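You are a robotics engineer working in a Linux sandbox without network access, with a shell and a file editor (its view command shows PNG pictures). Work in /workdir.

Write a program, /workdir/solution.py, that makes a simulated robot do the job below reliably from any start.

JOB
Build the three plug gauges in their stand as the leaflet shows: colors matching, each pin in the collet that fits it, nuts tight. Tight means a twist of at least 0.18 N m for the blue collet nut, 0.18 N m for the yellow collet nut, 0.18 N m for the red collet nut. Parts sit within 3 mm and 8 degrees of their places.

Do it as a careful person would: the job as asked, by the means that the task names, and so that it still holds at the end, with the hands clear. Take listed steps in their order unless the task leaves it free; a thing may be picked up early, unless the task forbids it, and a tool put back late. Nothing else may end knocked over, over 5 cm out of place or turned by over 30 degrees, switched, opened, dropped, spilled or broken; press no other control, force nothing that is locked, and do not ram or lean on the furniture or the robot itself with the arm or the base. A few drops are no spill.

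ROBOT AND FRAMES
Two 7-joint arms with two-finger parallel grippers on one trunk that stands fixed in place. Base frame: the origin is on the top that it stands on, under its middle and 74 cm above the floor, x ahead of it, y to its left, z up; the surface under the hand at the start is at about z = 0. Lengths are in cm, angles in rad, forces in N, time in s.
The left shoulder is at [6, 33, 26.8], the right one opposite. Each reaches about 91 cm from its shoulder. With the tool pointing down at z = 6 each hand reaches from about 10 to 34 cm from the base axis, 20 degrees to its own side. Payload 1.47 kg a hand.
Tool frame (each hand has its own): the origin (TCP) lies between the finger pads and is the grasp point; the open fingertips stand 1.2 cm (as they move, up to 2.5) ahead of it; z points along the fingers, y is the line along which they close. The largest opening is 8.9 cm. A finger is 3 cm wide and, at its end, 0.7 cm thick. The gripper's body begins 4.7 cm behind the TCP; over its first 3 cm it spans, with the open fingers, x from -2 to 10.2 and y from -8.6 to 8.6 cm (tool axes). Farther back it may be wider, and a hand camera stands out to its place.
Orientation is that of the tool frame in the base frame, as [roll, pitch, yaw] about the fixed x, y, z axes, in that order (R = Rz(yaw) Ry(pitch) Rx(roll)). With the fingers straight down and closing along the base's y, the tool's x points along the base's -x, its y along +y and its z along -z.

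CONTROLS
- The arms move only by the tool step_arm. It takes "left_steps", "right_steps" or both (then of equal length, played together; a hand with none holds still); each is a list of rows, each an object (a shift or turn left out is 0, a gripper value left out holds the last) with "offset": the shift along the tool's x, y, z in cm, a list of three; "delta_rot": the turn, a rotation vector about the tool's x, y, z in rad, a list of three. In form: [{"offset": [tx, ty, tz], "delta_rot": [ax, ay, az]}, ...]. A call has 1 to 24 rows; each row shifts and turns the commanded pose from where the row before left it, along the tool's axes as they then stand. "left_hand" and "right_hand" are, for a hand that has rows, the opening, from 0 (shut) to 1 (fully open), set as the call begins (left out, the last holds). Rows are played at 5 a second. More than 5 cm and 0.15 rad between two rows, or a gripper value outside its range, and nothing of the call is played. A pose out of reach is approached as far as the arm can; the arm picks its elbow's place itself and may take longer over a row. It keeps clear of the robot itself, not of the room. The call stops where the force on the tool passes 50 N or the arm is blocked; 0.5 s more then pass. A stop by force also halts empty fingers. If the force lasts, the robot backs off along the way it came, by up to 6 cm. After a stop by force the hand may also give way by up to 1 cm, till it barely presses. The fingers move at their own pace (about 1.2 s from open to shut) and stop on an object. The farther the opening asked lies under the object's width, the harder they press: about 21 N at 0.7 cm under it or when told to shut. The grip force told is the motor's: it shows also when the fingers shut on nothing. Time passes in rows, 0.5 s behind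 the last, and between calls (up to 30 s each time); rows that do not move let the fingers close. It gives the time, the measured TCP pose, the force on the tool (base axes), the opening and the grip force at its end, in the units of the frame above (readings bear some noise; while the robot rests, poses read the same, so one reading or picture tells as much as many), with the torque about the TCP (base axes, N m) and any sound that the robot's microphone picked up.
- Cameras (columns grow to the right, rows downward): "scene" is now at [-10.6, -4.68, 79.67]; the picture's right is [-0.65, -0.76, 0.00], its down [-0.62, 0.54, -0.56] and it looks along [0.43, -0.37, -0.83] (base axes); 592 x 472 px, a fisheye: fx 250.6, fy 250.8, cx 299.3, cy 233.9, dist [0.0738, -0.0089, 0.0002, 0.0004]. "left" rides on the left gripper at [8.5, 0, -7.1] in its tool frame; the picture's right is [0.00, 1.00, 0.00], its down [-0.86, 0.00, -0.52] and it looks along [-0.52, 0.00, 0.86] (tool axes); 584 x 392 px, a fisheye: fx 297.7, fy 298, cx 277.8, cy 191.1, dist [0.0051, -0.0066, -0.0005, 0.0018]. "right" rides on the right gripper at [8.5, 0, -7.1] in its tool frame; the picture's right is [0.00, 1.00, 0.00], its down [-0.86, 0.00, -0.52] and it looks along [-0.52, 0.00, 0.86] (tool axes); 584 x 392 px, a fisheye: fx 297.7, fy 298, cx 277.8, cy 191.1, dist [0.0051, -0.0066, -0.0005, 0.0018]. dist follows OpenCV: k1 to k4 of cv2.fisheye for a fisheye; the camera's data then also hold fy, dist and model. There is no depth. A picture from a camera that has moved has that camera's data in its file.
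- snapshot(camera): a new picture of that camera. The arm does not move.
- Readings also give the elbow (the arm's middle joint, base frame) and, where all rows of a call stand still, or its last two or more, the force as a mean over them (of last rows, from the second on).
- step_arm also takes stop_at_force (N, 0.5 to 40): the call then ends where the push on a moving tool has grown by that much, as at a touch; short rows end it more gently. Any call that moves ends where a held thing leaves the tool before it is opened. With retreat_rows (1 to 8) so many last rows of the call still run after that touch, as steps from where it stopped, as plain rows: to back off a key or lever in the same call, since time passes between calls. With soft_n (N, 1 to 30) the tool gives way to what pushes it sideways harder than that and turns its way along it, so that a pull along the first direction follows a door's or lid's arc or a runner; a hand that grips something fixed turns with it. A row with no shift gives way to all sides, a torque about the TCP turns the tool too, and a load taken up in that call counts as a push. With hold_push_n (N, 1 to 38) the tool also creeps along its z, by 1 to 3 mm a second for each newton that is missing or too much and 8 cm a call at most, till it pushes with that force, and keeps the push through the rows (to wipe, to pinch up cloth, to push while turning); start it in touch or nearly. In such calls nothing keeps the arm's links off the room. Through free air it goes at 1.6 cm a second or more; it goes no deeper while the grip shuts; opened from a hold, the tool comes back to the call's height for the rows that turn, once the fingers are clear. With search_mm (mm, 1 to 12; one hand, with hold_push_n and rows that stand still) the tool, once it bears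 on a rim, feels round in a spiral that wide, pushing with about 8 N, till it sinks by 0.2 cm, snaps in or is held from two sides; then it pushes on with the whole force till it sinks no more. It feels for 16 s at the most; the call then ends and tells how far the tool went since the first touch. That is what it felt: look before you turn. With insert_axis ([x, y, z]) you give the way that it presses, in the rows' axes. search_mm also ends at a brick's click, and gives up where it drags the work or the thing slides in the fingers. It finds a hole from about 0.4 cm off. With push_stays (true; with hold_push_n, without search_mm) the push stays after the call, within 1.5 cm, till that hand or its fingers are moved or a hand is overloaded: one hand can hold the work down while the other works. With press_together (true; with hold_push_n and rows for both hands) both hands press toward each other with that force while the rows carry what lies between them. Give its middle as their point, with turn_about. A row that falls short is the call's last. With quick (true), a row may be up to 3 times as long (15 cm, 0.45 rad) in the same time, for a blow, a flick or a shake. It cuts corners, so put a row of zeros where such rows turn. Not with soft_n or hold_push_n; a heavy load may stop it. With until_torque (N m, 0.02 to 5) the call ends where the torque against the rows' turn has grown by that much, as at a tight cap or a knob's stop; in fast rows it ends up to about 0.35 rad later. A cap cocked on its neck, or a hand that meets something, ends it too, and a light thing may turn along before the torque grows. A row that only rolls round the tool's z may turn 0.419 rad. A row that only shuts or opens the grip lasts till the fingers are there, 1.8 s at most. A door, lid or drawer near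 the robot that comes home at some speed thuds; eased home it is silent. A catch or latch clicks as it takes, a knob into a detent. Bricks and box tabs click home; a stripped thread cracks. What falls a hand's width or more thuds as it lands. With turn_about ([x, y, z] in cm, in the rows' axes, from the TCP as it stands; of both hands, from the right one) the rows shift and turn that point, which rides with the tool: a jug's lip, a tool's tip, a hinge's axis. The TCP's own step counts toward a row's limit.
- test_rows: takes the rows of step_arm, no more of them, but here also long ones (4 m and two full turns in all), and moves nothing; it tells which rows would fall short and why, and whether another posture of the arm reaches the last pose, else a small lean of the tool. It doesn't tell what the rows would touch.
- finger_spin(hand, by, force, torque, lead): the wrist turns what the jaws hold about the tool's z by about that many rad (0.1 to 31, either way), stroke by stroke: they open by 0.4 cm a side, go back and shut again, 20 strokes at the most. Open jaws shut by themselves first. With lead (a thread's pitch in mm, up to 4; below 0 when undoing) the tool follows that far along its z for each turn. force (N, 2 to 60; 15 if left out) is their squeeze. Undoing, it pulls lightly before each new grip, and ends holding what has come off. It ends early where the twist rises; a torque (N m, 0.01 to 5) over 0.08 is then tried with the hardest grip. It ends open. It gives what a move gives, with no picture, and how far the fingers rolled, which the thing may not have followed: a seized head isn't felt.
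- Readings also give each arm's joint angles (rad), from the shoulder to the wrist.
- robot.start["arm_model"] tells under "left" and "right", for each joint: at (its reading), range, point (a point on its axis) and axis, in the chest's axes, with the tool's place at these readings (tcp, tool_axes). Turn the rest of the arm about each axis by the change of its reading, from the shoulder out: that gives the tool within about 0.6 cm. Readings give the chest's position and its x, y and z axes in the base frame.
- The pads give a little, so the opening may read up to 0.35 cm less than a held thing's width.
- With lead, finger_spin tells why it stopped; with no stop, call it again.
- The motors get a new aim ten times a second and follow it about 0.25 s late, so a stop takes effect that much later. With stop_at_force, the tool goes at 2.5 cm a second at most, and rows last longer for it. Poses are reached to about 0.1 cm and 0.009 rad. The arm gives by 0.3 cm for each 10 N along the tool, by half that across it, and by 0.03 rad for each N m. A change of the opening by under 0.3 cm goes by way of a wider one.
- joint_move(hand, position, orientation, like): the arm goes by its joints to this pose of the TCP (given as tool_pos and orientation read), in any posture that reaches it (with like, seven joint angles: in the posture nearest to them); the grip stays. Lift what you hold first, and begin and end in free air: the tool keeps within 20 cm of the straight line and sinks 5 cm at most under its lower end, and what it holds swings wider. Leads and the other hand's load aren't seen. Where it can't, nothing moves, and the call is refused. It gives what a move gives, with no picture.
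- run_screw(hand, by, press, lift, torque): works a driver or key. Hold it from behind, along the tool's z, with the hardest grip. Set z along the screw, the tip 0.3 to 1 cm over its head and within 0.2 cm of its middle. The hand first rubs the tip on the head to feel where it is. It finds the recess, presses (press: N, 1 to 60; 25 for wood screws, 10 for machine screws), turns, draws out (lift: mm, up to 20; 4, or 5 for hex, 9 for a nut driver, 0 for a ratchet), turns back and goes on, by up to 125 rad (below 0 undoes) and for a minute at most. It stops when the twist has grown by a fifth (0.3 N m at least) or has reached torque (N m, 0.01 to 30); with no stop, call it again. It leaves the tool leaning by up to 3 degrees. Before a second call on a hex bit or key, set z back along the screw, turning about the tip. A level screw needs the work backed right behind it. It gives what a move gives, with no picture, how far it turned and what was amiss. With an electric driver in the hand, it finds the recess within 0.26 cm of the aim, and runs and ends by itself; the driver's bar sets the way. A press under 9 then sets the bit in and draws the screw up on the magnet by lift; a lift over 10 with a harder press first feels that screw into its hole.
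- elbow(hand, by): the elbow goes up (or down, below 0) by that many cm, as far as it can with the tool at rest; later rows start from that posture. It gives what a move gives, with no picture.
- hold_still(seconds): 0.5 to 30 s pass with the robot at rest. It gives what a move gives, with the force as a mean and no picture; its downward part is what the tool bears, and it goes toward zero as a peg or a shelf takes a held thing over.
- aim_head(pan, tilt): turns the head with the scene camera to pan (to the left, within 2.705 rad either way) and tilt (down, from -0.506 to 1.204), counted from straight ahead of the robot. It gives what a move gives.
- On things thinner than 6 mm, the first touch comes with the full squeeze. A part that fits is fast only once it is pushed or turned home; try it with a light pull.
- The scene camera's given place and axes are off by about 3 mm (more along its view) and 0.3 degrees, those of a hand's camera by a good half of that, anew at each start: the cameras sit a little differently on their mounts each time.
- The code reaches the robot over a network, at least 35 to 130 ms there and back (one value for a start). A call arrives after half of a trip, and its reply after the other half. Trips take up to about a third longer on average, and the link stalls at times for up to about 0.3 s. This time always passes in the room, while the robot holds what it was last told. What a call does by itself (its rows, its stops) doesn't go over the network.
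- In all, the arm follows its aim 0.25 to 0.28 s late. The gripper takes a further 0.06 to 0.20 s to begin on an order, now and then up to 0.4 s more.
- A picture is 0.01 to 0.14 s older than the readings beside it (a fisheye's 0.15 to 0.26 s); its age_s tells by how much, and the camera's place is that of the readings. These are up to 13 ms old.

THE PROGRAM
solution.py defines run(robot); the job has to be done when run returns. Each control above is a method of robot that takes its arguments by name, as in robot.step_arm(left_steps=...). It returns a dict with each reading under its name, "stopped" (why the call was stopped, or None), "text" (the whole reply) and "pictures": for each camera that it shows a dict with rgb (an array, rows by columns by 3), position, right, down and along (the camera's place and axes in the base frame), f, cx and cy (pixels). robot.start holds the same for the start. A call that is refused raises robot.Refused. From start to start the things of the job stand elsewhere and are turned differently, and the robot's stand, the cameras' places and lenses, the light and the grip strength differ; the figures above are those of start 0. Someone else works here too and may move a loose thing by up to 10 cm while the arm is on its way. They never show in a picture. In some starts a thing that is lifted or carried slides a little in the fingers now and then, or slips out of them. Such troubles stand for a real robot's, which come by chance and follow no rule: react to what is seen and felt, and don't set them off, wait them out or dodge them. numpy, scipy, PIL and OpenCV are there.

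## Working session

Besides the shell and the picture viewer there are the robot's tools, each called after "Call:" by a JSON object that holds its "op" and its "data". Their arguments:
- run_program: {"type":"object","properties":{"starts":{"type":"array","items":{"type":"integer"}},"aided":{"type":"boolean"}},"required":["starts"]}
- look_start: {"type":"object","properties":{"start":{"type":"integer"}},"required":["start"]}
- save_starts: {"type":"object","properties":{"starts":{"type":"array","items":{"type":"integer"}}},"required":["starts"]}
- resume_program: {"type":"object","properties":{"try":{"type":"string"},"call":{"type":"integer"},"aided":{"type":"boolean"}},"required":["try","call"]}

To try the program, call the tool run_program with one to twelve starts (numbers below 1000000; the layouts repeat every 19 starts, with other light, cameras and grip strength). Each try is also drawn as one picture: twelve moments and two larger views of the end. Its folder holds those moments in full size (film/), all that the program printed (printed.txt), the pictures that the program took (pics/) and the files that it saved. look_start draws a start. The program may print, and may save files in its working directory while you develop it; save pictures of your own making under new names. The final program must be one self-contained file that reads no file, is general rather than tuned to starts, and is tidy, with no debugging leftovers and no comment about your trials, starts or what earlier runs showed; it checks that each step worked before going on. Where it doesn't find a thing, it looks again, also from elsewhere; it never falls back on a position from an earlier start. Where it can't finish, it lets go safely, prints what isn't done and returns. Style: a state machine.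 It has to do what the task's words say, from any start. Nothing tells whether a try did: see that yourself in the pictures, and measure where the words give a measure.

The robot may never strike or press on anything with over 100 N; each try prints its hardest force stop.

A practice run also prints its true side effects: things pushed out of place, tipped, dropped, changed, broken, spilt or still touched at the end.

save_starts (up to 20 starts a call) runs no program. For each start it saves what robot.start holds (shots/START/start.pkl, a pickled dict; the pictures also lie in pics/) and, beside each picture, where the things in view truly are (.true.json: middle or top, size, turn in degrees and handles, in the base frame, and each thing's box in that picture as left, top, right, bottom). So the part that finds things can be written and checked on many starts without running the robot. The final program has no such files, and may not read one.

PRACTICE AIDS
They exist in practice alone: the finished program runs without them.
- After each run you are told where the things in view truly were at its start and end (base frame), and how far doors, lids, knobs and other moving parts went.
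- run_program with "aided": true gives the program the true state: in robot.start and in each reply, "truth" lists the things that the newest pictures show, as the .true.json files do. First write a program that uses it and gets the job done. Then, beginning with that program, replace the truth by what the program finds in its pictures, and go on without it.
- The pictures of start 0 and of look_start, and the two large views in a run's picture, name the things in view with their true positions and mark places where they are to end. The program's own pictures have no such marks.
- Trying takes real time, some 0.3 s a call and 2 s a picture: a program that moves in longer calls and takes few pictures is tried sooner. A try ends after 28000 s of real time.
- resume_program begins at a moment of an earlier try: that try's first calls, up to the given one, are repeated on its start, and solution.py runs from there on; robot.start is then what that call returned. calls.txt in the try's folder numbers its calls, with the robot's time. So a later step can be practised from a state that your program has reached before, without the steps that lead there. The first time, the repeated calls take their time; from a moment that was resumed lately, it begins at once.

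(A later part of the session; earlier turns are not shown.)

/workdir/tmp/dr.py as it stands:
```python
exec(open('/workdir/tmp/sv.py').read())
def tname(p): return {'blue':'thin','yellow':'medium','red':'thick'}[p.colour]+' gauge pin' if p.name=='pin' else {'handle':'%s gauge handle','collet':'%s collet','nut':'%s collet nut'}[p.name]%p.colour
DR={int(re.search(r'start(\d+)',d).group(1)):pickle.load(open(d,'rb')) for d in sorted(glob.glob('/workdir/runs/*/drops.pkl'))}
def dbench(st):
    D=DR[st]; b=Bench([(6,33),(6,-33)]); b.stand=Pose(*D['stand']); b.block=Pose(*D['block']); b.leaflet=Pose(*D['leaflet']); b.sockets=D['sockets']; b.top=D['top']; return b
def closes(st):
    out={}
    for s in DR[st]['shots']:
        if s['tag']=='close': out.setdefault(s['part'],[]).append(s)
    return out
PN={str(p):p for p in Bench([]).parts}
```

```bash
cd /workdir; cat src/40* src/50*
```

```text
# ----------------------------------------------------------------------------
# What is known of the table and the things on it
# ----------------------------------------------------------------------------

class Bench:
    """The places of all things, kept up to date from pictures."""

    def __init__(self, bases):
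        self.parts = [part for step in zip(*map(gauge_parts, BORES)) for part in step]
        self.robot = [(Pose(), HEAD_POST)] + [(upright(*base), ARM_BASE) for base in bases]
        self.stand = self.block = self.leaflet = self.top = None
        self.sockets = {}  # colour: y on the stand
        self.holes = {}    # colour of a pin that is in the block: x of its hole
        self.clutter = np.zeros((0, 3))
        self.surfaces = {}

    def socket(self, colour, z=0.0):
        return self.stand @ Pose([0, self.sockets[colour], z])

    def gauge(self, colour):
        """The parts of one gauge, in the order in which they go in."""
        return [part for part in self.parts if part.colour == colour]

    def in_block(self, part):
        return part.name == "pin" and (self.block is None or part.colour in self.holes)

    def furniture(self):
        """All that isn't a part, as poses with solids."""
        things = [(self.stand, STAND.body), (self.block, [BLOCK]), (self.leaflet, [LEAFLET])]
        return self.robot + [(pose, solids) for pose, solids in things if pose is not None]

    def under(self, points, things, margin):
        """Which places on the table lie under or beside these things."""
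        return np.any([solid.distance(pose.local(points * [1, 1, 0] + [0, 0, 0.1])) < margin
                       for pose, solids in things for solid in solids[-1:] + solids[:1]], axis=0)

    def footing(self, points, perched=False):
        """The points straight under these: on the table, the block, the stand's plate or, if perched, its sockets."""
        points = points * [1, 1, 0]
        for pose, solid, z in ((self.stand, PLATE, LEVELS[3 if perched else 1]), (self.block, BLOCK, LEVELS[2])):
            if pose is not None:
                points[..., 2] += z * self.under(points, [(pose, [solid])], 0.0)
        return points

    def obstacles(self, without=()):
        """Points on everything that a hand could hit."""
        clouds = [self.clutter]
        for pose, solids in self.furniture():
            for solid in solids:
                if solid not in self.surfaces:
                    self.surfaces[solid] = solid.surface(0.6 if solid.corners[:, 2].max() < 12 else 1.2)
                clouds.append(pose.apply(self.surfaces[solid]))
        clouds += [part.pose.apply(part.points) for part in self.parts
                   if part.pose is not None and not part.held and part not in without]
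        return np.vstack(clouds)

    def built(self, parts):
        """Points on these parts as they will stand in the gauges."""
        return np.vstack([np.zeros((0, 3))] + [self.socket(part.colour, part.seat).apply(part.points) for part in parts])

    def free_spots(self, part, count):
        """Open places on the table, near a part and near its socket, each with its cost."""
        places = CELLS[::5, ::5][ndimage.binary_erosion(self.top, iterations=25)[::5, ::5]]
        things = np.vstack([self.obstacles(without=[part]), self.built(self.parts)])
        room = spatial.cKDTree(things[:, :2]).query(places[:, :2])[0]
        costs = np.maximum(11 - room, 0) + sum(np.linalg.norm(places - point, axis=1) / 15
                                               for point in (part.pose.p, self.socket(part.colour).p))
        spots = []
        for index in np.argsort(costs)[:np.sum(room > 5)]:
            if len(spots) < count and all(np.linalg.norm(places[index] - spot) > 8 for _, spot in spots):
                spots.append((costs[index], places[index]))
        return spots

    # ---- from the pictures of a survey

    def map_table(self, sights):
        """Finds the table top and all that stands on it; returns the parts that the pictures show."""
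        ground = chart(sights, 0.0)
        patches, count = ndimage.label(ndimage.binary_opening(ground < 0.3, np.ones((7, 7))))
        if not count:
            return []
        bare = patches == 1 + np.argmax(np.bincount(patches.ravel())[1:])
        hull = cv2.convexHull(cv2.findNonZero(bare.astype(np.uint8)))
        self.top = cv2.fillConvexPoly(np.zeros(bare.shape, np.uint8), hull, 1) > 0
        facing = np.radians(np.arange(-44, 45, 2))
        if self.stand is None and not self.find_stand(sights, facing):
            return []
        score, pose = find_rectangles(np.where(self.top, ground, np.float32(0.5)), LEAFLET, facing)[0]
        self.leaflet = pose if score > 0.33 else self.leaflet
        shown = [self.gauge(colour)[2] for colour in self.holes] if self.find_block(sights) else []
        shown += self.find_parts(sights)
        self.find_clutter(sights, ground)
        return shown

    def find_stand(self, sights, yaws):
        """Finds the stand, and which socket has which colour; tells whether it did."""
        score, pose = find_rectangles(chart(sights, 1.2) * self.top, PLATE, yaws)[0]
        if score < 0.6:
            return False
        pose, _ = fit_on_table([sight.view for sight in sights], STAND, pose)
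        patch = SWATCH.corners.mean(axis=0) + lattice(-0.3, 0.3, -0.6, 0.6, 0.3)
        shown = {(colour, y): max(sight.at(sight.tints[colour], pose.apply(patch + [0, y, 0])).mean() for sight in sights)
                 for colour in BORES for y in SOCKETS}
        order = max(itertools.permutations(SOCKETS), key=lambda order: sum(shown[pair] for pair in zip(BORES, order)))
        if sorted(shown[pair] for pair in zip(BORES, order))[1] > 0.3:
            self.stand, self.sockets = pose, dict(zip(BORES, order))
        return self.stand is not None

    def find_clutter(self, sights, ground):
        """Whatever else stands on the table, as the points through which no picture shows the top."""
        known = self.under(CELLS, self.furniture(), 3.0) | (CELLS[..., 0] < 8)
        known |= ~ndimage.binary_erosion(self.top, iterations=5)
        for part in self.parts:
            if part.pose is not None:
                for end in part.pose.apply([[0, 0, 0], part.middle, 2 * part.middle]):
                    known |= np.linalg.norm(CELLS - end * [1, 1, 0], axis=-1) < 3.5
        feet = ndimage.binary_opening((ground > 0.55) & ~known, np.ones((5, 5)))
        near = ndimage.binary_dilation(feet, iterations=14) & self.top & ~known
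        self.clutter = np.zeros((0, 3))
        for z in (1.0, 3.5, 6.0, 9.0):
            filled = ndimage.binary_dilation(ndimage.binary_opening((chart(sights, z) > 0.5) & near), iterations=3)
            self.clutter = np.vstack([self.clutter, CELLS[::3, ::3][filled[::3, ::3]] + [0, 0, z + 1]])

    # ---- from any pictures

    def find_block(self, sights):
        """Finds the pin block again, and which pin is in which hole; tells whether it is in sight."""
        views = [sight.view for sight in sights]
        guesses = [] if self.block is None else [self.block]
        if not guesses or self.fit_block(views, self.block, self.holes)[0] < 0.6:
            cells = np.where(self.top, chart(sights, 2.6), np.float32(0))
            found = find_rectangles(cells, BLOCK, np.radians(np.arange(-180, 0, 4)), 3)
            guesses += [pose for score, pose in found if score > 0.5]
        if not guesses:
            return False
        support, pose = max((self.fit_block(views, guess, {}) for guess in guesses), key=lambda fit: fit[0])
        if support < 0.45:
            return False
        if self.block is None:
            self.holes = dict(zip(BORES, HOLES))
        elif np.cos(pose.yaw - self.block.yaw) < 0:
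            pose = pose @ upright(0, 0, 0, np.pi)
        orders = [dict(zip(self.holes, order)) for order in itertools.permutations(self.holes.values())]
        fits = [self.fit_block(views, pose, holes, (2, 2)) for holes in orders]
        best = int(np.argmax([fit[0] for fit in fits]))
        self.block, self.holes = fits[best][1], orders[best]
        for colour, x in self.holes.items():
            self.gauge(colour)[2].pose = self.block @ Pose([x, 0, HOLE_FLOOR])
        return True

    @staticmethod
    def fit_block(views, pose, holes, reaches=(9, 6, 4, 2, 2)):
        """The best fit of the block in any one of the views: its support and the pose."""
        fits = [fit_on_table([view], block_shape(holes), pose, reaches=reaches) for view in views
                if view.inside(view.project(pose.apply([0, 0, 2.6])))]
        return max(((fit.support * min(fit.seen / 0.8, 1), pose) for pose, fit in fits),
                   key=lambda fit: fit[0], default=(0.0, pose))

    def screened(self, view, shown):
        """The view with the furniture and all parts but those shown marked as hiding things."""
        view = copy.copy(view)
        view.blockers = view.blockers + [(part.pose, part.shape.solids) for part in self.parts
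                                         if part.pose is not None and part not in shown]
        if shown:
            view.blockers += self.furniture()
        return view

    def in_gauge(self, part, views):
        """The height of a part's foot if the pictures show it standing in or on its gauge, else None."""
        seat, views = self.socket(part.colour, part.seat), [self.screened(view, [part]) for view in views]
        fit = best_fit(lambda x: [(view, view.pose, part.shape, seat.shifted(*x)) for view in views], [0.05, 0.05, 2.0],
                       [[0, 0, z] for z in np.arange(0, part.mouth - part.seat + 0.3, 0.4)], (3, 2, 2))
        return part.seat + fit.x[2] if fit.support > 0.6 and np.abs(fit.x[:2]).max() < 0.3 else None

    def refine(self, sight, part):
        """Sets a part's place on its level from the outline in one picture; returns the fit's support."""
        view = self.screened(sight.view_of(part), [part])
        turning = bool(part.sides) or not standing(part.pose)
        yaws = (0.0, -0.35, 0.35) if part.sides and standing(part.pose) else (0.0,)
        fits = [fit_part([view], part, part.pose @ upright(0, 0, 0, yaw), [1, 1, 0, 0, 0, turning], reach)
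                for yaw in yaws for reach in (2, 5)]
        part.pose, support = max(fits, key=lambda fit: fit[1])
        return support

    def identify(self, sights, part):
        """Settles from close pictures how a part rests about where it was seen; tells whether it is there."""
        places = part.pose.apply(part.middle) + around(1.5)
        spot = np.unique(np.vstack([self.footing(places), self.footing(places, True)]), axis=0)
        sights = self.unexplained(sights, [other for other in self.parts if other is not part and other.pose])
        views = [self.screened(sight.view_of(part), [part]) for sight in sights]
        poses = [pose for _, pose in self.guesses(sights, part, spot, part.rests())[:6]]
        for pose, end, tilt in itertools.product(poses[:2], (0, part.height), (0.2, 0.4)):
            hinge, axis = Pose(pose.apply([0, 0, end])), np.cross([0, 0, 1 if end else -1], pose.R[:, 2])
            poses.append(hinge @ Pose(R=turn(*axis * tilt)) @ hinge.inverse() @ pose)
        fits = [fit_part(views, part, pose, 1) for pose in poses]
        rated = [(support + rate(sights, part, pose, around(0.1))[0], pose) for pose, support in fits]
        score, pose = max(rated, key=lambda item: item[0], default=(0, None))
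        if score > 1.15:
            part.pose, part.doubtful = part.levelled(pose), False
        return score > 1.15

    def unexplained(self, sights, parts):
        """The sights with the furniture and these parts struck from them."""
        sights = [sight.afresh() for sight in sights]
        for sight in sights:
            for pose, solids in self.furniture() + sight.view.blockers:
                sight.strike(sight.tints if solids == [LEAFLET] else ["steel"], solids, pose)
            for colour in BORES:
                sight.strike([colour], [SWATCH], self.socket(colour))
            for part in parts:
                sight.strike({part.tint, "steel"}, part.shape.solids, part.pose)
        return sights

    def find_parts(self, sights):
        """Confirms the loose parts, and finds anew those that have left their places; returns all that are shown."""
        shown = [part for part in self.parts if part.seated or part.held]
        boxed = [part for part in self.parts if self.in_block(part)]
        sights = self.unexplained(sights, shown + [part for part in boxed if part.pose is not None])

        def accept(part, pose):
            part.pose = pose
            shown.append(part)
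            for sight in sights:
                sight.strike({part.tint, "steel"}, part.shape.solids, pose)

        lost = []
        for part in sorted(self.parts, key=lambda part: -len(part.points)):
            if part not in shown + boxed:
                score, seen, pose = (0, 1, None) if part.pose is None else rate(sights, part, part.pose, around(1.0))
                if score > 0.6:
                    accept(part, pose)
                elif seen > 0.7:
                    lost.append(part)
        for rests, enough in ((1, 0.72), (None, 0.55)):
            for tint in (*BORES, "steel"):
                while any(part.tint == tint for part in lost):
                    spots = self.spots(sights, tint)
                    found = [(*guess, part) for part in lost if part.tint == tint for spot in spots
                             for guess in self.guesses(sights, part, spot, part.rests()[:rests])[:1]]
                    score, pose, part = max(found, key=lambda item: item[0], default=(0, None, None))
                    if score < enough:
                        break
                    part.doubtful |= rests is None
                    accept(part, pose)
                    lost.remove(part)
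        for part in lost:
            part.doubtful = True
        return shown

    def spots(self, sights, tint):
        """The patches of the table, the stand and the block over which the pictures agree on a tint."""
        spots = []
        for perched in (False, True):
            floors = self.footing(CELLS, perched)
            points = floors + [0, 0, 0.5 if tint == "steel" else 1.1]
            tinted = sum(sight.at(sight.tints[tint], points) for sight in sights)
            bare = sum(1 - sight.at(sight.strange, points, 1.0) for sight in sights)
            within = floors[..., 2] == LEVELS[3] if perched else self.top
            patches, count = ndimage.label(ndimage.binary_dilation((tinted > bare + 0.5) & within))
            spots += [floors[patches == k] for k in range(1, count + 1) if 14 <= np.sum(patches == k) <= 500]
        return spots

    @staticmethod
    def guesses(sights, part, spot, rests):
        """How well a part fits a spot in each of these rests, the best first: score and pose."""
        middle, found = spot[len(spot) // 2], []
        for axes in rests:
            score, _, pose = rate(sights, part, part.resting(axes, middle), spot - middle)
            if score > 0.35:
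                score, _, pose = rate(sights, part, pose, around(0.6))
                found.append((score, pose))
        return sorted(found, key=lambda item: -item[0])


# ----------------------------------------------------------------------------
# Planning: how to hold a part, with which arm, and along which way
# ----------------------------------------------------------------------------

Way = collections.namedtuple("Way", "cost arm pose tool opening targets")
PAD = lattice(-1.4, 1.4, -2.4, 1.0, 0.1).reshape(-1, 3)[:, [0, 2, 1]]  # places on a pad, from the middle of its tip


def lean_cost(lean):
    return abs(lean) * (2 + 4 * abs(lean))


STYLES = sorted((lean_cost(lean) + 2 * abs(aside) + 2 * (SLACK - slack), lean, aside, slack)
                for lean in (0.0, -0.25, 0.25, -0.5, 0.5, 0.75, 1.0) for aside in (0, -1, 1) for slack in (SLACK, 0.8))


def lowest(pose, boxes):
    """The height of the lowest corner of boxes that ride on a pose."""
    return pose.p[2] + np.minimum(boxes[:, 0::2] * pose.R[2], boxes[:, 1::2] * pose.R[2]).sum(axis=1).min()


def clearance(points, poses, boxes, floor=0.0):
    """The least gap from boxes that ride on the poses to the points, up to ROOMY; 0 if they meet the floor."""
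    low, high = boxes[:, 0::2], boxes[:, 1::2]
    least = ROOMY
    for pose in poses:
        bottom = lowest(pose, boxes)
        if bottom < floor + 0.03 or least == 0:
            return 0.0
        local = pose.local(points[points[:, 2] > max(bottom - least, floor + 0.05)])
        local = local[np.all((local > low.min(axis=0) - least) & (local < high.max(axis=0) + least), axis=1), None]
        gaps = np.maximum(np.maximum(low - local, local - high), 0)
        least = np.sqrt(np.sum(gaps * gaps, axis=2).min(initial=least ** 2))
    return least


def densely(path):
    """The poses of a path with others close together between them."""
    for start, goal in zip(path, path[1:]):
        step = np.r_[goal.p - start.p, rotvec(goal.R @ start.R.T)]
        for share in spaced(np.linalg.norm(step[:3]) + 10 * np.linalg.norm(step[3:]), 2.0):
            yield start.nudged(step * share)


def effort(arm, part, tool, opening, obstacles, floor=0.0):
    """What it costs an arm to come down to a pose from above; inf if it can't."""
    cost = arm.strain(tool) + arm.strain(tool.shifted(z=10)) / 2 + 0.3 * abs(np.sin(tool.yaw))
    if np.isinf(cost):
        return cost
    gap = min(clearance(obstacles, densely([tool, tool.shifted(z=14)]), hand_boxes(opening), floor),
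              arm.forearm_gap(tool, obstacles))
    tried = sum(np.linalg.norm((tool.p - other.p)[:2]) < 3 and tool.angle_to(other) < 0.6 for other in part.tried)
    return cost + 2 / gap - 2 / ROOMY + 3 * tried if gap > 0.25 else np.inf


def grips(part, pose, lean, aside):
    """The tool poses with this lean whose pads bear well on a part and clear its floor, each with its cost."""
    if standing(pose):
        yaws = pose.yaw + np.linspace(0, 2 * np.pi, part.sides or 24, endpoint=False)
    else:
        yaws = heading(pose) + np.arange(4) * np.pi / 2
    for yaw in yaws:
        axes = tool_down(0, 0, 0, yaw, lean).R
        axis = pose.R[:, 2] @ axes
        on_pad = PAD[:, None] + (np.linspace(*part.zone, 25)[:, None] - part.pinch) * axis
        contact = np.ptp(part.zone) * np.mean((np.abs(on_pad[..., 0]) < 1.42) & (on_pad[..., 2] < -0.05), axis=1)
        tips = pose.apply([0, 0, part.pinch]) + axes[:, 1] * axis[1] * (part.middle[2] - part.pinch) - PAD @ axes.T
        costs = 6 * np.maximum(0.8 - contact, 0) + np.linalg.norm(PAD - [aside, 0, -1], axis=1) + 3 * abs(axis[1])
        costs[(contact < 0.3) | (tips[:, 2] - 1.5 * abs(axes[2, 0]) < part.floor(pose) + 0.1)] = np.inf
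        tool = Pose(tips[costs.argmin()], axes)
        if np.isfinite(costs.min()):
            yield costs.min(), tool @ Pose([0, 0, -fingertips(part.width(pose.inverse() @ tool))])


def deepest(bench, part, hold):
    """How low a held part's foot goes before the fingers meet its gauge; None if it doesn't get in."""
    seat, boxes = bench.socket(part.colour), hand_boxes(part.width(hold))
    below = [other for other in bench.gauge(part.colour) if other.seated]
    points = np.vstack([bench.built(below), seat.apply(column(4.0, 1.2, 3.8).surface(0.4))])
    for z in np.arange(part.seat, part.mouth - 0.5, 0.1):
        if clearance(points, densely([seat.at_height(z) @ hold, seat.at_height(part.mouth) @ hold]), boxes) > 0.1:
            return z
    return None


def seatings(bench, arm, part, hold):
    """The poses in which a part held so can go into its gauge, the best first, each with its cost."""
    depth = None if abs(hold.lean) > 1.7 else deepest(bench, part, hold)
    if depth is None:
        return []
    obstacles = bench.obstacles(without=[other for other in bench.gauge(part.colour) if other.seated] + [part])
    found = []
    for yaw in np.linspace(0, 2 * np.pi, part.sides or 24, endpoint=False):
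        target = bench.socket(part.colour, depth) @ upright(0, 0, 0, yaw)
        cost = effort(arm, part, target @ hold, part.width(hold) + SLACK, obstacles)
        if np.isfinite(cost):
            found.append((cost + lean_cost(hold.lean), target))
    return sorted(found, key=lambda item: item[0])


def resting_leans(part, hold):
    """The tool's leans at which a part held so can be put down, each with the cost of that rest."""
    lying = np.pi / 2 - part.slope
    rests = ((0.0, 8 * (part.name == "pin")), (lying, 2), (-lying, 2), (np.pi, 15))
    return [(wrap(hold.lean + tilt), cost) for tilt, cost in rests if -0.6 < wrap(hold.lean + tilt) < 1.15]


def set_downs(bench, arm, part, hold):
    """The poses in which a part held so can be put on an open place of the table, the best first."""
    obstacles, opening, found = bench.obstacles(without=[part]), part.width(hold) + SLACK, []
    for (far, spot), (lean, rest) in itertools.product(bench.free_spots(part, 6), resting_leans(part, hold)):
        for yaw in np.linspace(0, 2 * np.pi, 12, endpoint=False):
            target = part.resting(tool_down(0, 0, 0, yaw, lean).R @ hold.R.T, spot)
            drop = max(0.15 - lowest(target @ hold, hand_boxes(part.width(hold))), 0)
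            target = target.shifted(z=drop)
            cost = effort(arm, part, target @ hold, min(opening, MAX_OPENING), obstacles)
            if np.isfinite(cost) and drop < 1.0:
                found.append((cost + far + rest + lean_cost(lean) + 5 * drop, target))
    return [target for _, target in sorted(found, key=lambda item: item[0])]


def ways(bench, arms, part, pose, obstacles, due=True, styles=STYLES):
    """The ways to take a part, about the best first. One with no targets only serves to put it down elsewhere."""
    waiting, seats = [], {}
    for least, lean, aside, slack in styles:
        waiting.sort(key=lambda way: way.cost)
        while waiting and waiting[0].cost < least + 1:
            yield waiting.pop(0)
        for aspect, arm in itertools.product(part.aspects(pose), arms):
            for cost, tool in grips(part, aspect, lean, aside):
                hold = aspect.inverse() @ tool
                opening = min(part.width(hold) + slack, MAX_OPENING)
                cost += least + effort(arm, part, tool, opening, obstacles, part.floor(pose))
                cost += np.linalg.norm(tool.p - arm.pose.p) / 80 + tool.angle_to(arm.pose) / 20
                if np.isinf(cost):
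                    continue
                key = (arm, *np.round([hold.lean, hold.p[2], part.width(hold)], 1))
                if key not in seats:
                    seats[key] = seatings(bench, arm, part, hold)[:4] if due else []
                if seats[key]:
                    waiting.append(Way(cost + seats[key][0][0], arm, aspect, tool, opening, [t for _, t in seats[key]]))
                rest = min((rest + lean_cost(lean) for lean, rest in resting_leans(part, hold)), default=30)
                waiting.append(Way(cost + rest + 20 * due, arm, aspect, tool, opening, []))
    yield from sorted(waiting, key=lambda way: way.cost)


def course(arm, start, goal, nearest=22, straight=True, step=8.0):
    """Poses from start to goal, with a leaning hand brought upright for the way if so asked."""
    first, last = (tool_down(*pose.p, pose.yaw) if straight and abs(pose.lean) > 0.55 else pose
                   for pose in (start, goal))
    return [start] + [first] * (first is not start) + arm.sweep(first, last, nearest, step) + [goal] * (last is not goal)


def raised(path, boxes, obstacles, margin, floor):
    """A path with its poses lifted as far as it takes to keep a margin from all things; None if that doesn't help."""
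    lifts = []
    for leg in zip(path, path[1:]):
        poses = list(densely(leg))
        lifts.append(next((z for z in np.arange(0, 26, 1.0)
                           if min(lowest(pose, boxes) for pose in poses) + z > floor
                           and clearance(obstacles, [pose.shifted(z=z) for pose in poses], boxes) >= margin), None))
        if lifts[-1] is None:
            return None
    lifts = np.maximum(lifts[:1] + lifts, lifts + lifts[-1:])
    lifts = np.minimum(np.maximum.accumulate(lifts), np.maximum.accumulate(lifts[::-1])[::-1])
    return [pose.shifted(z=lift) for pose, lift in zip(path, lifts)]


def route(arm, goal, boxes, obstacles, laden, then=()):
    """A free way to goal that the arm can follow, and on through the poses `then`; None if there is none."""
    start = arm.pose
    end = goal.at_height(min(goal.p[2], start.p[2])) if laden else goal
    leaning = max(abs(start.lean), abs(goal.lean)) > 0.55
    for height, nearest in ((0, 22), (0, 30), (20, 22), (30, 26)):
        first, last = (pose.at_height(max(pose.p[2], height)) for pose in (start, end))
        for straight in (True, False)[:1 + leaning]:
            path = course(arm, first, last, nearest, straight, 4.0 if laden else 8.0)
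            path = raised(path, boxes, obstacles, 1.4, LIFT - 0.4) or raised(path, boxes, obstacles, 0.4, LIFT - 0.4)
            if path and arm.reaches(path + [goal, *then]):
                return path + [goal]
    return None
```

```bash
cd /workdir; cat src/60*
```

```text
# ----------------------------------------------------------------------------
# The job, as a state machine: each state returns the next one
# ----------------------------------------------------------------------------

class Job:
    def __init__(self, robot):
        self.link = Link(robot)
        self.arms = [Arm(self.link, name) for name in ("left", "right")]
        self.bench = Bench([arm.base for arm in self.arms])
        self.calibrated = False
        self.hemmed = []    # parts that are to be moved before the gauges rise beside them
        self.tight = set()
        self.setbacks = 0
        self.arm = None     # the arm at work
        self.part = None    # the part that it works on
        self.hold = None    # the tool's pose in that part's frame
        self.target = None  # the part's frame where it is to go

    def run(self):
        state = self.survey
        while state:
            try:
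                state = state()
            except Trouble as trouble:
                print(f"{state.__name__}{f' ({self.part})' if self.part else ''}: {trouble}")
                self.setbacks += 1
                state = self.recover if self.setbacks < 4 * PATIENCE else self.finish
        self.report()

    # ---- moving and looking

    @property
    def laden(self):
        return self.part is not None and self.part.held

    def route(self, arm, goal, opening=None, then=()):
        """A free way for a hand with what it holds."""
        boxes = hand_boxes(max(arm.opening, opening or 0))
        if self.laden and arm is self.arm:
            points = self.hold.local(self.part.corners)
            boxes = np.vstack([boxes, np.column_stack([points.min(axis=0), points.max(axis=0)]).ravel()])
        return route(arm, goal, boxes, self.bench.obstacles(), self.laden and arm is self.arm, then)

    def travel(self, arm, goal, opening=None, then=()):
        """Goes to goal if there is a free way, and tells whether there was."""
        path = self.route(arm, goal, opening, then)
        if path:
            arm.move(path, stride=2.5 if self.laden else 4.0, opening=opening)
        return bool(path)

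    def park(self, arm):
        rest = arm.stance(27, 0.4, 36, 1.1, 0.45)
        if np.linalg.norm(arm.pose.p - rest.p) > 3 and (self.bench.stand is None or not self.travel(arm, rest)):
            high = arm.pose.at_height(max(arm.pose.p[2], 34))
            arm.move(course(arm, high, rest))
        arm.straighten()

    def use(self, arm):
        """Makes room for an arm to work."""
        for other in self.arms:
            if other is not arm:
                self.park(other)
        self.arm = arm

    def look_around(self, place):
        """Pictures of a place from up to three sides."""
        obstacles, stops = self.bench.obstacles(), {}
        for arm in self.arms:
            tools = [tool_down(*place[:2], max(place[2] + 10, 17), yaw) @ Pose([5, 0, 0])
                     for yaw in np.linspace(0, 2 * np.pi, 12, endpoint=False)]
            stops[arm] = sorted(((effort(arm, self.part, tool, 6.0, obstacles), tool) for tool in tools),
                                key=lambda stop: stop[0])
        views = []
        for arm in sorted(self.arms, key=lambda arm: sum(min(cost, 10) for cost, _ in stops[arm])):
            for cost, tool in stops[arm]:
                if len(views) < 3 and cost < 10 and all(tool.angle_to(view.tool) > 1.5 for view in views):
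                    self.use(arm)
                    if self.travel(arm, tool, 6.0):
                        views.append(arm.look())
            if len(views) > 1:
                break
        return [Sight(view) for view in views]

    def stand_over(self, z, opening, stroke=0.0):
        """Brings a hand that can turn back by stroke over the part's gauge; returns its pose at this height."""
        bench, part = self.bench, self.part
        obstacles, spot = bench.obstacles(without=bench.gauge(part.colour)), bench.socket(part.colour).p
        options = []
        for arm, yaw in itertools.product(self.arms, np.linspace(0, 2 * np.pi, 24, endpoint=False)):
            tools = [tool_down(*spot[:2], z, yaw - stroke * share) for share in spaced(stroke, 0.45)]
            cost = max(effort(arm, part, tool, opening, obstacles) for tool in tools)
            if cost < 15:
                options.append((cost + (tools[0].angle_to(arm.pose) / 3 if arm is self.arm else 1.5), arm, tools))
        for _, arm, tools in sorted(options, key=lambda option: option[0])[:12]:
            self.use(arm)
            if self.travel(arm, tools[0].shifted(z=5), opening, tools):
                return tools[0]
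        raise Trouble("no arm can get over it")

    # ---- states: finding things

    def survey(self):
        """Looks over the whole table, from more places as long as something is missing."""
        bench = self.bench
        self.part = None
        for arm in sorted(self.arms, key=lambda arm: -arm.side * arm.pose.p[1]):
            self.park(arm)
        self.link("aim_head", pan=0, tilt=1.2)
        self.link("hold_still", seconds=0.5)
        views = [View(self.link("snapshot", camera="scene")["pictures"]["scene"])] + [arm.look() for arm in self.arms]
        for stance in ((31, -0.8, 36, 0.8, 0.4), (42, -0.45, 36, 1.6, 0.4), (26, -1.25, 36, 1.0, 0.45),
                       (27, 1.2, 36, 1.2, 0.45)):
            for arm in self.arms:
                path = arm.sweep(arm.pose, arm.stance(*stance))
                if arm.reaches(path):
                    arm.move(path, opening=MAX_OPENING)
                    views.append(arm.look())
                    self.park(arm)
            shown = bench.map_table([Sight(view) for view in views])
            if all(part in shown and part.setbacks < 2 or part.seated for part in bench.parts):
                break
        if bench.stand is None:
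            print("The stand is not to be seen.")
            return self.finish
        return self.choose if self.calibrated else self.calibrate

    def calibrate(self):
        """Finds how each hand's camera sits on its mount, from pictures of the stand from all sides."""
        bench = self.bench
        for arm in sorted(self.arms, key=lambda arm: -arm.polar(bench.stand.p)[0]):
            self.use(arm)
            bearing, views = arm.polar(bench.stand.p)[1], []
            for swivel, z in ((0.9, 20), (2.3, 14), (3.9, 20), (5.3, 14)):
                if self.travel(arm, tool_down(*bench.stand.p[:2], z, bearing + arm.side * swivel)):
                    views.append(bench.screened(arm.look(), []))
            if len(views) < 2:
                continue

            def arrange(x):
                stand = bench.stand.nudged([x[0], x[1], 0, 0, 0, x[2]])
                return [(view, view.tool @ arm.mount.nudged(x[3:]), STAND, stand) for view in views]

            fit = Fit(arrange, [1, 1, 0.05] + [0.2] * 3 + [0.004] * 3, (8, 6, 5, 4, 3, 2, 2))
            if fit.support < 0.6:
                bench.stand = None
                raise Trouble("the stand does not fit its pictures")
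            bench.stand, arm.mount = arrange(fit.x)[0][3], arm.mount.nudged(fit.x[3:])
        self.calibrated = True
        for step, part in enumerate(bench.parts):
            if part.pose is not None and not bench.in_block(part):
                obstacles = np.vstack([bench.obstacles(without=[part]), bench.built(bench.parts[:step])])
                way = next(ways(bench, self.arms, part, part.pose, obstacles, due=False), None)
                if way is None or way.cost > 14:
                    self.hemmed.append(part)
        return self.choose

    def choose(self):
        """Takes up the next step of the leaflet that is still to do."""
        bench = self.bench
        self.hemmed = [part for part in self.hemmed if part.setbacks < 3]
        for part in self.hemmed + bench.parts:
            gauge = bench.gauge(part.colour)
            ready = part in self.hemmed or all(earlier.seated for earlier in gauge[:gauge.index(part)])
            if ready and part.setbacks < PATIENCE:
                self.part = part
                if not part.seated:
                    return self.examine if part.pose is None or part.doubtful else self.approach
                if part.name == "nut" and part not in self.tight:
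                    return self.tighten
        self.part = None
        return self.finish

    def examine(self):
        """Looks from close by at a part that may have fallen; if it is missing, wherever it could be."""
        bench, part = self.bench, self.part
        if bench.in_block(part):
            raise Trouble("the pin block is not to be seen")
        socket = bench.socket(part.colour, part.seat)
        leads = part.leads + [socket.p] + list(lattice(14, 46, -54, 54, 27).reshape(-1, 3))
        for _ in range(len(leads) + 3):
            if part.pose is None and not leads:
                break
            place = leads.pop(0) if part.pose is None else part.pose.apply(part.middle)
            sights = self.look_around(place)
            if sights and part not in self.hemmed and np.linalg.norm((place - socket.p)[:2]) < 4:
                z = bench.in_gauge(part, [sight.view for sight in sights])
                if z is not None:
                    part.pose, part.doubtful = socket.at_height(z), False
                    part.seated = part.name == "nut" and z < part.seat + 0.3
                    return self.choose if part.name == "nut" else self.press if z < part.mouth - 0.5 else self.approach
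            if sights:
                bench.find_parts(sights)
            if part.pose is not None and np.linalg.norm((part.pose.apply(part.middle) - place)[:2]) < 6:
                if sights and bench.identify(sights, part):
                    return self.approach
                part.pose = None
        part.setbacks += PATIENCE // 3
        raise Trouble("it is nowhere to be seen")

    # ---- states: taking a part

    def plan(self):
        """Picks the arm and the grip for the part, and goes to hover over it."""
        bench, part, failed = self.bench, self.part, []
        for way in ways(bench, self.arms, part, part.pose, bench.obstacles(without=[part]), part not in self.hemmed):
            if len(failed) > 24 or any(way.arm is other.arm and way.tool.angle_to(other.tool) < 0.4
                                       and bool(way.targets) >= bool(other.targets) for other in failed):
                continue
            self.use(way.arm)
            hold, hover = way.pose.inverse() @ way.tool, way.tool.shifted(z=12)
            path = self.route(way.arm, hover, way.opening, [way.tool])
            onward = [course(way.arm, hover, target.at_height(part.mouth + 2) @ hold, step=20) + [target @ hold]
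                      for target in way.targets]
            if path and (not onward or any(way.arm.reaches(path + [way.tool] + poses) for poses in onward)):
                part.pose, self.hold = way.pose, hold
                return way.arm.move(path, opening=way.opening)
            failed.append(way if path else way._replace(targets=[]))
        raise Trouble("no arm can take it")

    def locate(self):
        """Looks at the part from the working hand; it, or anything else, may have been moved."""
        bench, part = self.bench, self.part
        sight = Sight(self.arm.look())
        shown = bench.find_parts([sight])
        if bench.in_block(part):
            if not bench.find_block([sight]):
                raise Trouble("the pin block is not where it was")
        elif bench.refine(sight, part) < (0.45 if part in shown else 0.7):
            raise Trouble("it is not where it was")

    def over_top(self, gap):
        """The tool's pose for the grip, lifted till the fingertips are this far over the part."""
        pick = self.part.pose @ self.hold
        top = self.part.pose.apply(self.part.corners)[:, 2].max()
        return pick.shifted(z=top + gap - lowest(pick, hand_boxes(self.arm.opening)))

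    def approach(self):
        """Comes down over the part with a look from high and one from low, and starts anew if it has moved."""
        part = self.part
        for _ in range(6):
            self.plan()
            planned = part.pose
            for last in (False, True):
                self.locate()
                if part.doubtful:
                    part.setbacks += 1
                    return self.choose
                if part.apart(planned, part.pose) > 0.8 or planned.angle_to(part.pose) > 0.15:
                    break
                if last:
                    return self.grasp
                self.arm.move([self.over_top(2.0)], stride=2.5)
        raise Trouble("it does not stay in one place")

    def grasp(self):
        arm, bench, part = self.arm, self.bench, self.part
        pick = part.pose @ self.hold
        arm.settle(self.over_top(0.7), 0.12)
        if arm.play(arm.rows([pick], 0.5), stop_at_force=6):
            if arm.pose.p[2] > pick.p[2] + 0.3:
                raise Trouble("the fingers meet something on the way down")
            pick = pick.at_height(arm.pose.p[2] + 0.05)
        arm.settle(pick)
        arm.grip(0.0)
        offset = arm.pose.local(part.pose.p) - self.hold.inverse().p
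        self.hold = self.hold @ Pose(-offset * [1, 0, 1])
        if not self.fits_fingers(0.11 if bench.in_block(part) else 0.33):
            if bench.in_block(part) and arm.opening < 0.4:
                del bench.holes[part.colour]
                part.pose = None
            raise Trouble(f"the fingers shut on {arm.opening:.2f} cm")
        part.held, part.leads = True, [part.pose.p]
        arm.move([pick.shifted(z=LIFT)], stride=0.5)
        if bench.in_block(part):
            del bench.holes[part.colour]
        return self.carry

    def fits_fingers(self, tolerance=0.33):
        """Whether the opening is the part's width; a handle may have rolled from its corners to its flats."""
        holds = [self.hold] + [upright(0, 0, 0, np.pi / 6) @ self.hold] * bool(self.part.sides)
        self.hold = min(holds, key=lambda hold: abs(self.arm.opening - self.part.width(hold)))
        return abs(self.arm.opening - self.part.width(self.hold)) < tolerance

    def measure_hold(self):
        """Sees how the part sits between the fingers; returns the picture."""
        part, picture = self.part, self.arm.look()
        if not self.fits_fingers():
            raise Trouble("it has slipped in the fingers")
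        view, pads = self.bench.screened(picture, [part]), Pose([0, 0, fingertips(self.arm.opening) - 0.5])
        inside = pads.inverse() @ self.hold.inverse()

        def held(x):
            return pads.nudged([x[0], x[1], x[2], 0, x[3], 0]) @ inside

        def arrange(x):
            return [(view, view.pose, part.shape, view.tool @ held(x))]

        fit = Fit(arrange, [0.1, 0.05, 0.1, 0.02], (3, 2, 2))
        if fit.support < 0.7:
            down = -view.tool.R[2]
            slid = best_fit(arrange, [0.15 + abs(down[0]), 0.05, 0.15 + abs(down[2]), 0.08],
                            [[*down * slide, 0] for slide in np.arange(0.2, 2.1, 0.3)])
            fit = slid if slid.support > fit.support + 0.1 else fit
        if fit.support < 0.3:
            raise Trouble("it does not sit in the fingers as it should")
        self.hold, part.pose = held(fit.x).inverse(), view.tool @ held(fit.x)
        return picture

    # ---- states: placing it

    def tool_at(self, z):
        """The tool's pose that puts the held part's foot at this height over its target."""
        return self.target.at_height(z) @ self.hold

    def foot(self):
        return (self.arm.pose @ self.hold.inverse()).p[2]

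    def carry(self):
        part = self.part
        self.measure_hold()
        for _, target in [] if part in self.hemmed else seatings(self.bench, self.arm, part, self.hold)[:6]:
            self.target = target
            if self.travel(self.arm, self.tool_at(part.mouth + 1.5), then=[target @ self.hold]):
                return self.insert
        return self.set_down

    def aim(self, view):
        """Sets the target on what the part goes into, as the hand sees that."""
        bench = self.bench
        shapes = [(bench.screened(view, [part]), part.shape, part.pose)
                  for part in bench.gauge(self.part.colour) if part.seated]
        shapes.append((bench.screened(view, []), STAND, bench.stand))
        fit = Fit(lambda x: [(view, view.pose, shape, pose.shifted(*x)) for view, shape, pose in shapes],
                  [0.1, 0.1], (4, 3, 2))
        if fit.support < 0.4:
            raise Trouble("its place does not look as it should")
        self.target = Pose(bench.socket(self.part.colour).shifted(*fit.x).p, self.target.R)

    def insert(self):
        """Lowers the part into its gauge as far as the fingers let it, feeling for the way in if it bears on a rim."""
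        arm, part = self.arm, self.part
        arm.settle(self.tool_at(part.mouth + 1.5), 0.15)
        self.aim(self.measure_hold())
        depth = deepest(self.bench, part, self.hold)
        if depth is None:
            return self.set_down
        arm.settle(self.tool_at(part.mouth + 0.4), 0.05)
        down, home = (-arm.pose.R[2]).tolist(), depth == part.seat
        for attempt in range(3):
            if attempt:
                arm.play([STILL] * 3, hold_push_n=6, search_mm=1 + 2 * attempt, insert_axis=down)
            if self.foot() > depth + 0.15:
                arm.shift([0, 0, depth - 0.4 * home - self.foot()], stride=0.25, stop_at_force=4)
            if self.foot() < depth + 0.25:
                break
        if home:
            arm.play([STILL] * 4, hold_push_n=7, insert_axis=down)
        if not self.fits_fingers():
            raise Trouble("it has slipped in the fingers")
        if self.foot() > depth + 0.3:
            raise Trouble(f"it stays {self.foot() - depth:.1f} cm too high")
        self.let_go(self.target.at_height(depth))
        return self.confirm if home else self.press

    def let_go(self, pose):
        """Opens the fingers from a part that has this pose, and rises clear of it."""
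        arm, part = self.arm, self.part
        arm.grip(min(arm.opening + SLACK, MAX_OPENING))
        part.held, part.pose, self.hold = False, pose, pose.inverse() @ arm.pose
        arm.move([self.over_top(0.5)], stride=1.0)
        arm.move([arm.pose.shifted(z=3)], stride=2.0)

    def confirm(self):
        part = self.part
        z = self.bench.in_gauge(part, [self.arm.look()])
        if z is None or z > part.seat + 0.4 and part.name == "nut":
            raise Trouble("it is not seen in its place")
        if z > part.seat + 0.4:
            return self.press
        part.seated = True
        return self.choose

    def press(self):
        """Pushes a part that stands in its gauge home with the shut fingertips, and feels that it is there."""
        part = self.part
        tool = self.stand_over(part.seat + part.height + fingertips(0.0), 0.0)
        arm, above = self.arm, part.mouth - part.seat
        arm.grip(0.0)
        arm.settle(tool.shifted(z=above), 0.12)
        if arm.shift([0, 0, -above - 0.5], stride=0.25, stop_at_force=4):
            arm.play([STILL] * 4, hold_push_n=7)
        above = arm.pose.p[2] - tool.p[2]
        arm.move([arm.pose.shifted(z=4)], stride=1.0)
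        if abs(above) > 0.3:
            raise Trouble(f"its top is {above:+.1f} cm from where it should be")
        part.seated, part.pose = True, self.bench.socket(part.colour, part.seat)
        return self.choose

    def set_down(self):
        """Puts the held part on an open place from which it can be taken straight to its gauge."""
        bench, part = self.bench, self.part
        obstacles, plain = bench.obstacles(without=[part]), [style for style in STYLES if style[2:] == (0, SLACK)]
        targets = []
        for target in set_downs(bench, self.arm, part, self.hold):
            if len(targets) < 12 and all(part.apart(target, other) > part.height / 2 for other in targets):
                targets.append(target)

        def promising(target):
            pose = part.resting(target.R, target.apply(part.middle) * [1, 1, 0])
            way = next(ways(bench, self.arms, part, pose, obstacles, styles=plain), None)
            return way is not None and bool(way.targets)

        for target in itertools.chain(filter(promising, targets), targets):
            if self.travel(self.arm, (target @ self.hold).shifted(z=LIFT), then=[target @ self.hold]):
                break
        else:
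            raise Trouble("there is no place to put it down")
        self.arm.shift([0, 0, -LIFT - 0.1], stride=0.3, stop_at_force=3)
        self.let_go(target)
        if part in self.hemmed:
            self.hemmed.remove(part)
        part.doubtful, part.leads = True, [target.p]
        part.setbacks += 1
        return self.choose

    def tighten(self):
        bench, part = self.bench, self.part
        width = np.ptp(part.corners[:, 1])
        tool = self.stand_over(part.pose.p[2] + part.pinch - 1 + fingertips(width), width + SLACK, stroke=2.1)
        arm = self.arm
        arm.settle(tool.shifted(z=2.5), 0.12)
        arm.move([tool], stride=0.5, stop_at_force=6)
        arm.settle(tool)
        if part.tried:
            self.link("finger_spin", hand=arm.name, by=-1.5, force=30, lead=-10 * PITCH)
        turned, stopped = 0.0, None
        while turned < 32 and not stopped:
            reply = self.link("finger_spin", hand=arm.name, by=4 * np.pi, force=15, torque=TWIST, lead=10 * PITCH)
            turned, stopped = turned + max(reply["fingers rolled"], 1.0), reply["stopped"]
        arm.move([arm.pose.shifted(z=2.5)], stride=1.0, opening=width + SLACK)
        arm.move([arm.pose.shifted(z=4)], stride=2.0)
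        z = bench.in_gauge(part, [arm.look()])
        if z is None:
            part.seated = False
            raise Trouble("it is not seen in its place")
        part.pose = part.pose.at_height(z)
        if "torque asked" not in (stopped or "") or z > NUT_HOME + 0.25:
            raise Trouble("it has not come tight")
        self.tight.add(part)
        return self.choose

    # ---- states: setbacks and the end

    def recover(self):
        """Tries again with a part that is still held; else gets clear and looks everything over."""
        arm, part = self.arm, self.part
        if part:
            part.setbacks += 1
            part.doubtful = not part.seated and not self.bench.in_block(part)
        if self.laden and arm.opening < 0.4:
            part.held = False
            part.leads.insert(0, arm.pose.p * [1, 1, 0])
            if not self.bench.in_block(part):
                part.pose, part.doubtful = None, True
        elif part and arm:
            part.tried.append(arm.pose)
        if self.laden and part.setbacks < PATIENCE:
            self.bench.holes.pop(part.colour if part.name == "pin" else None, None)
            arm.shift([0, 0, LIFT], stride=1.0)
            return self.carry if part.setbacks % 3 else self.set_down
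        self.withdraw()
        return self.survey

    def withdraw(self):
        """Lowers whatever is held till it rests, opens the fingers and lifts the hand."""
        arm = self.arm
        if self.laden:
            arm.shift([0, 0, -self.part.floor(arm.pose @ self.hold.inverse())], stride=0.5, stop_at_force=4)
            self.part.held, self.part.pose = False, None
        if arm:
            if 0.4 < arm.opening and arm.reading("finger_force") > 3:
                arm.grip(min(arm.opening + SLACK, MAX_OPENING))
            arm.shift([0, 0, np.clip(22 - arm.pose.p[2], 0.1, 12)], stride=1.5)

    def finish(self):
        with contextlib.suppress(Trouble):
            self.withdraw()
        for arm in self.arms:
            with contextlib.suppress(Trouble):
                self.park(arm)

    def report(self):
        undone = [f"the {part} is not in its place" for part in self.bench.parts if not part.seated]
        undone += [f"the {part} is not tight" for part in self.bench.parts
                   if part.name == "nut" and part.seated and part not in self.tight]
        print("Not done: " + "; ".join(undone) if undone else "All three gauges are built and their nuts are tight.")


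def run(robot):
    Job(robot).run()
```

```bash
cd /workdir; cat tmp/rl.py tmp/dev.py tmp/sv.py tmp/t22.py tmp/layouts.py; ls runs; ls pics | head
```

```text
exec(open('/workdir/tmp/dev.py').read())
import os
def rundir(r): return sorted(glob.glob(f'/workdir/runs/*{r}' if '_' in r else f'/workdir/runs/*_start{r}'))[-1]
def bgr(a): return np.clip(a,0,255).astype(np.uint8)[:,:,::-1].copy()
class Run:
    def __init__(s,r):
        s.dir=rundir(r); s.start,s.calls=pickle.load(open(s.dir+'/calls.pkl','rb'))
        files=sorted((f for f in glob.glob(s.dir+'/pics/*.png') if not os.path.basename(f).startswith('000')),key=lambda f:int(os.path.basename(f).split('_')[0]))
        s.files=dict(zip([i+1 for i,c in enumerate(s.calls) if c[0]=='snapshot'],files))
        for n,p in s.start['pictures'].items(): p['rgb']=cv2.imread(f'{s.dir}/pics/000_{n}.png')[:,:,::-1]
    def reply(s,i):
        c,k,r=s.calls[i-1]
        if c=='snapshot': r=dict(r,pictures={k['camera']:dict(r['pictures'][k['camera']],rgb=cv2.imread(s.files[i])[:,:,::-1])})
        return r
class End(BaseException): pass
class Fake:
    class Refused(Exception): pass
    def __init__(s,run,until=10**9): s.run,s.start,s.i,s.until=run,run.start,0,until
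    def __getattr__(s,name):
        def f(**k):
            if s.i>=min(s.until,len(s.run.calls)): raise End('until')
            s.i+=1
            if s.run.calls[s.i-1][0]!=name: raise End(f'diverged at {s.i}: {name} vs {s.run.calls[s.i-1][0]}')
            r=s.run.reply(s.i)
            if isinstance(r,str): raise s.Refused(r)
            return r
        return f
def replay(r,until):
    job=Job(Fake(Run(r),until))
    try: job.run()
    except End as e: print('END',e)
    return job
if __name__=='__main__':
    R=Run(sys.argv[1]); sc=float(os.environ.get('SC',1)); ims=[]
    for a in sys.argv[2:]:
        im=cv2.imread(R.files[int(a)]); im=((im/255)**.8*255).astype(np.uint8); im=cv2.resize(im,None,fx=sc,fy=sc,interpolation=cv2.INTER_CUBIC); cv2.putText(im,a,(5,20),0,.7,(0,255,0),2); ims.append(im)
    grid(ims,min(len(ims),int(3/sc+.3)))
import glob,sys,pickle,numpy as np
np.set_printoptions(precision=3,suppress=True,linewidth=200)
for _f in sorted(glob.glob('/workdir/src/*.py')):
    exec(compile(open(_f).read(),_f,'exec'))
def zoom(view,X,half=45,sc=5,gamma=0.7,pts=None):
    u,v=view.project(np.array(X,float)); 
    M=np.array([[sc,0,(half-u)*sc],[0,sc,(half-v)*sc]],float)
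    im=cv2.warpAffine(view.rgb,M,(2*half*sc,2*half*sc),flags=cv2.INTER_CUBIC)
    im=((np.clip(im,0,255)/255)**gamma*255).astype(np.uint8)[:,:,::-1].copy()
    if pts is not None:
        for q in pts: 
            a=M@np.r_[q,1]; cv2.circle(im,(int(a[0]*16),int(a[1]*16)),14,(0,255,0),-1,cv2.LINE_AA,4)
    return im[::-1,::-1].copy()
def grid(ims,cols,out='/workdir/tmp/a.png'):
    H=max(i.shape[0] for i in ims); W=max(i.shape[1] for i in ims)
    o=np.zeros(((len(ims)+cols-1)//cols*H,cols*W,3),np.uint8)
    for k,i in enumerate(ims): o[k//cols*H:k//cols*H+i.shape[0],k%cols*W:k%cols*W+i.shape[1]]=i
    cv2.imwrite(out,o)
exec(open('/workdir/tmp/dev.py').read())
__n=__name__; __name__='x'; exec(open('/workdir/tmp/layouts.py').read()); __name__=__n
import re
SETS={int(re.search(r'start(\d+)',d).group(1)):d for d in sorted(glob.glob('/workdir/runs/01[0-2]_start*'))}
def mkview(s):
    v=View.__new__(View); v.__dict__.update(s['view']); v.rgb=v.rgb.astype(np.float32); v.pose=Pose(*v.pose); v.blockers=[]
    if v.tool is not None:
        v.tool=Pose(*v.tool)
        fingers = hand_boxes(s['opening'])[:9] + [-0.1, 0.1, -0.03, 0.03, -0.1, 0.1]
        v.blockers=[(v.tool,[box(*l) for l in fingers])]
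    v.readings=s['readings']; v.name=s['name']
    return v
def load(st):
    return [mkview(s) for s in pickle.load(open(SETS[st]+'/shots.pkl','rb'))]
def bgr(a): return np.clip(a,0,255).astype(np.uint8)[:,:,::-1].copy()
exec(open('/workdir/tmp/dr.py').read())
import time
_r=Bench.guesses
for st in SETS:
    V=load(st)[:5]; T=L[st%19]; t0=time.time()
    S=[Sight(v) for v in V]
    b=Bench([(6,33),(6,-33)]); b.map_table(S); t1=time.time()-t0
    P=[p for p in b.parts if p.name!='pin']
    e=[np.nan if p.pose is None else np.linalg.norm(p.pose.apply(p.middle)[:2]-T[tname(p)]['centre'][:2]) for p in P]
    U=b.unexplained(S,[])
    sc=[np.nan if p.pose is None else rate(U,p,p.pose,around(.5))[0] for p in P]
    print(st,np.round(e,1),np.round(sc,2),''.join('D' if p.doubtful else '.' for p in P),len(b.clutter),f'{t1:.1f}s',[len(b.spots(U,t)) for t in(*BORES,'steel')])
import json,glob,numpy as np
L={}
for s in range(19):
    T={}
    for f in glob.glob(f'shots/{s}/pics/*.true.json'):
        for t in json.load(open(f))['things']: T[t['name']]=t
    L[s]=T
if __name__=='__main__':
    names=sorted({n for T in L.values() for n in T})
    print(names)
    for s,T in L.items():
        print(s,'; '.join(f"{n.replace('gauge ','').replace('collet nut','nut')} {T[n]['centre'][0]:.0f},{T[n]['centre'][1]:.0f}"+(f" y{T[n]['yaw']:.0f}" if n in('leaflet','pin block') else '')+(f" TILT{T[n]['tilt']}" if T[n]['tilt'] else '') for n in names if n in T))
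    for n in names: print(n,{tuple(T[n]['size']) for T in L.values() if n in T},{T[n]['centre'][2] for T in L.values() if n in T})
002_start1
003_start9
004_start9
005_start9
006_start9
007_start9
008_start9
009_start9
010_start0
010_start1
011_start11
011_start14
011_start21
011_start22
011_start24
011_start26
011_start29
011_start32
011_start34
011_start4
011_start6
011_start8
012_start12
012_start16
012_start18
012_start28
012_start36
013_start7
014_start38
014_start39
014_start41
014_start46
014_start49
014_start52
015_start45
015_start47
015_start48
015_start50
```

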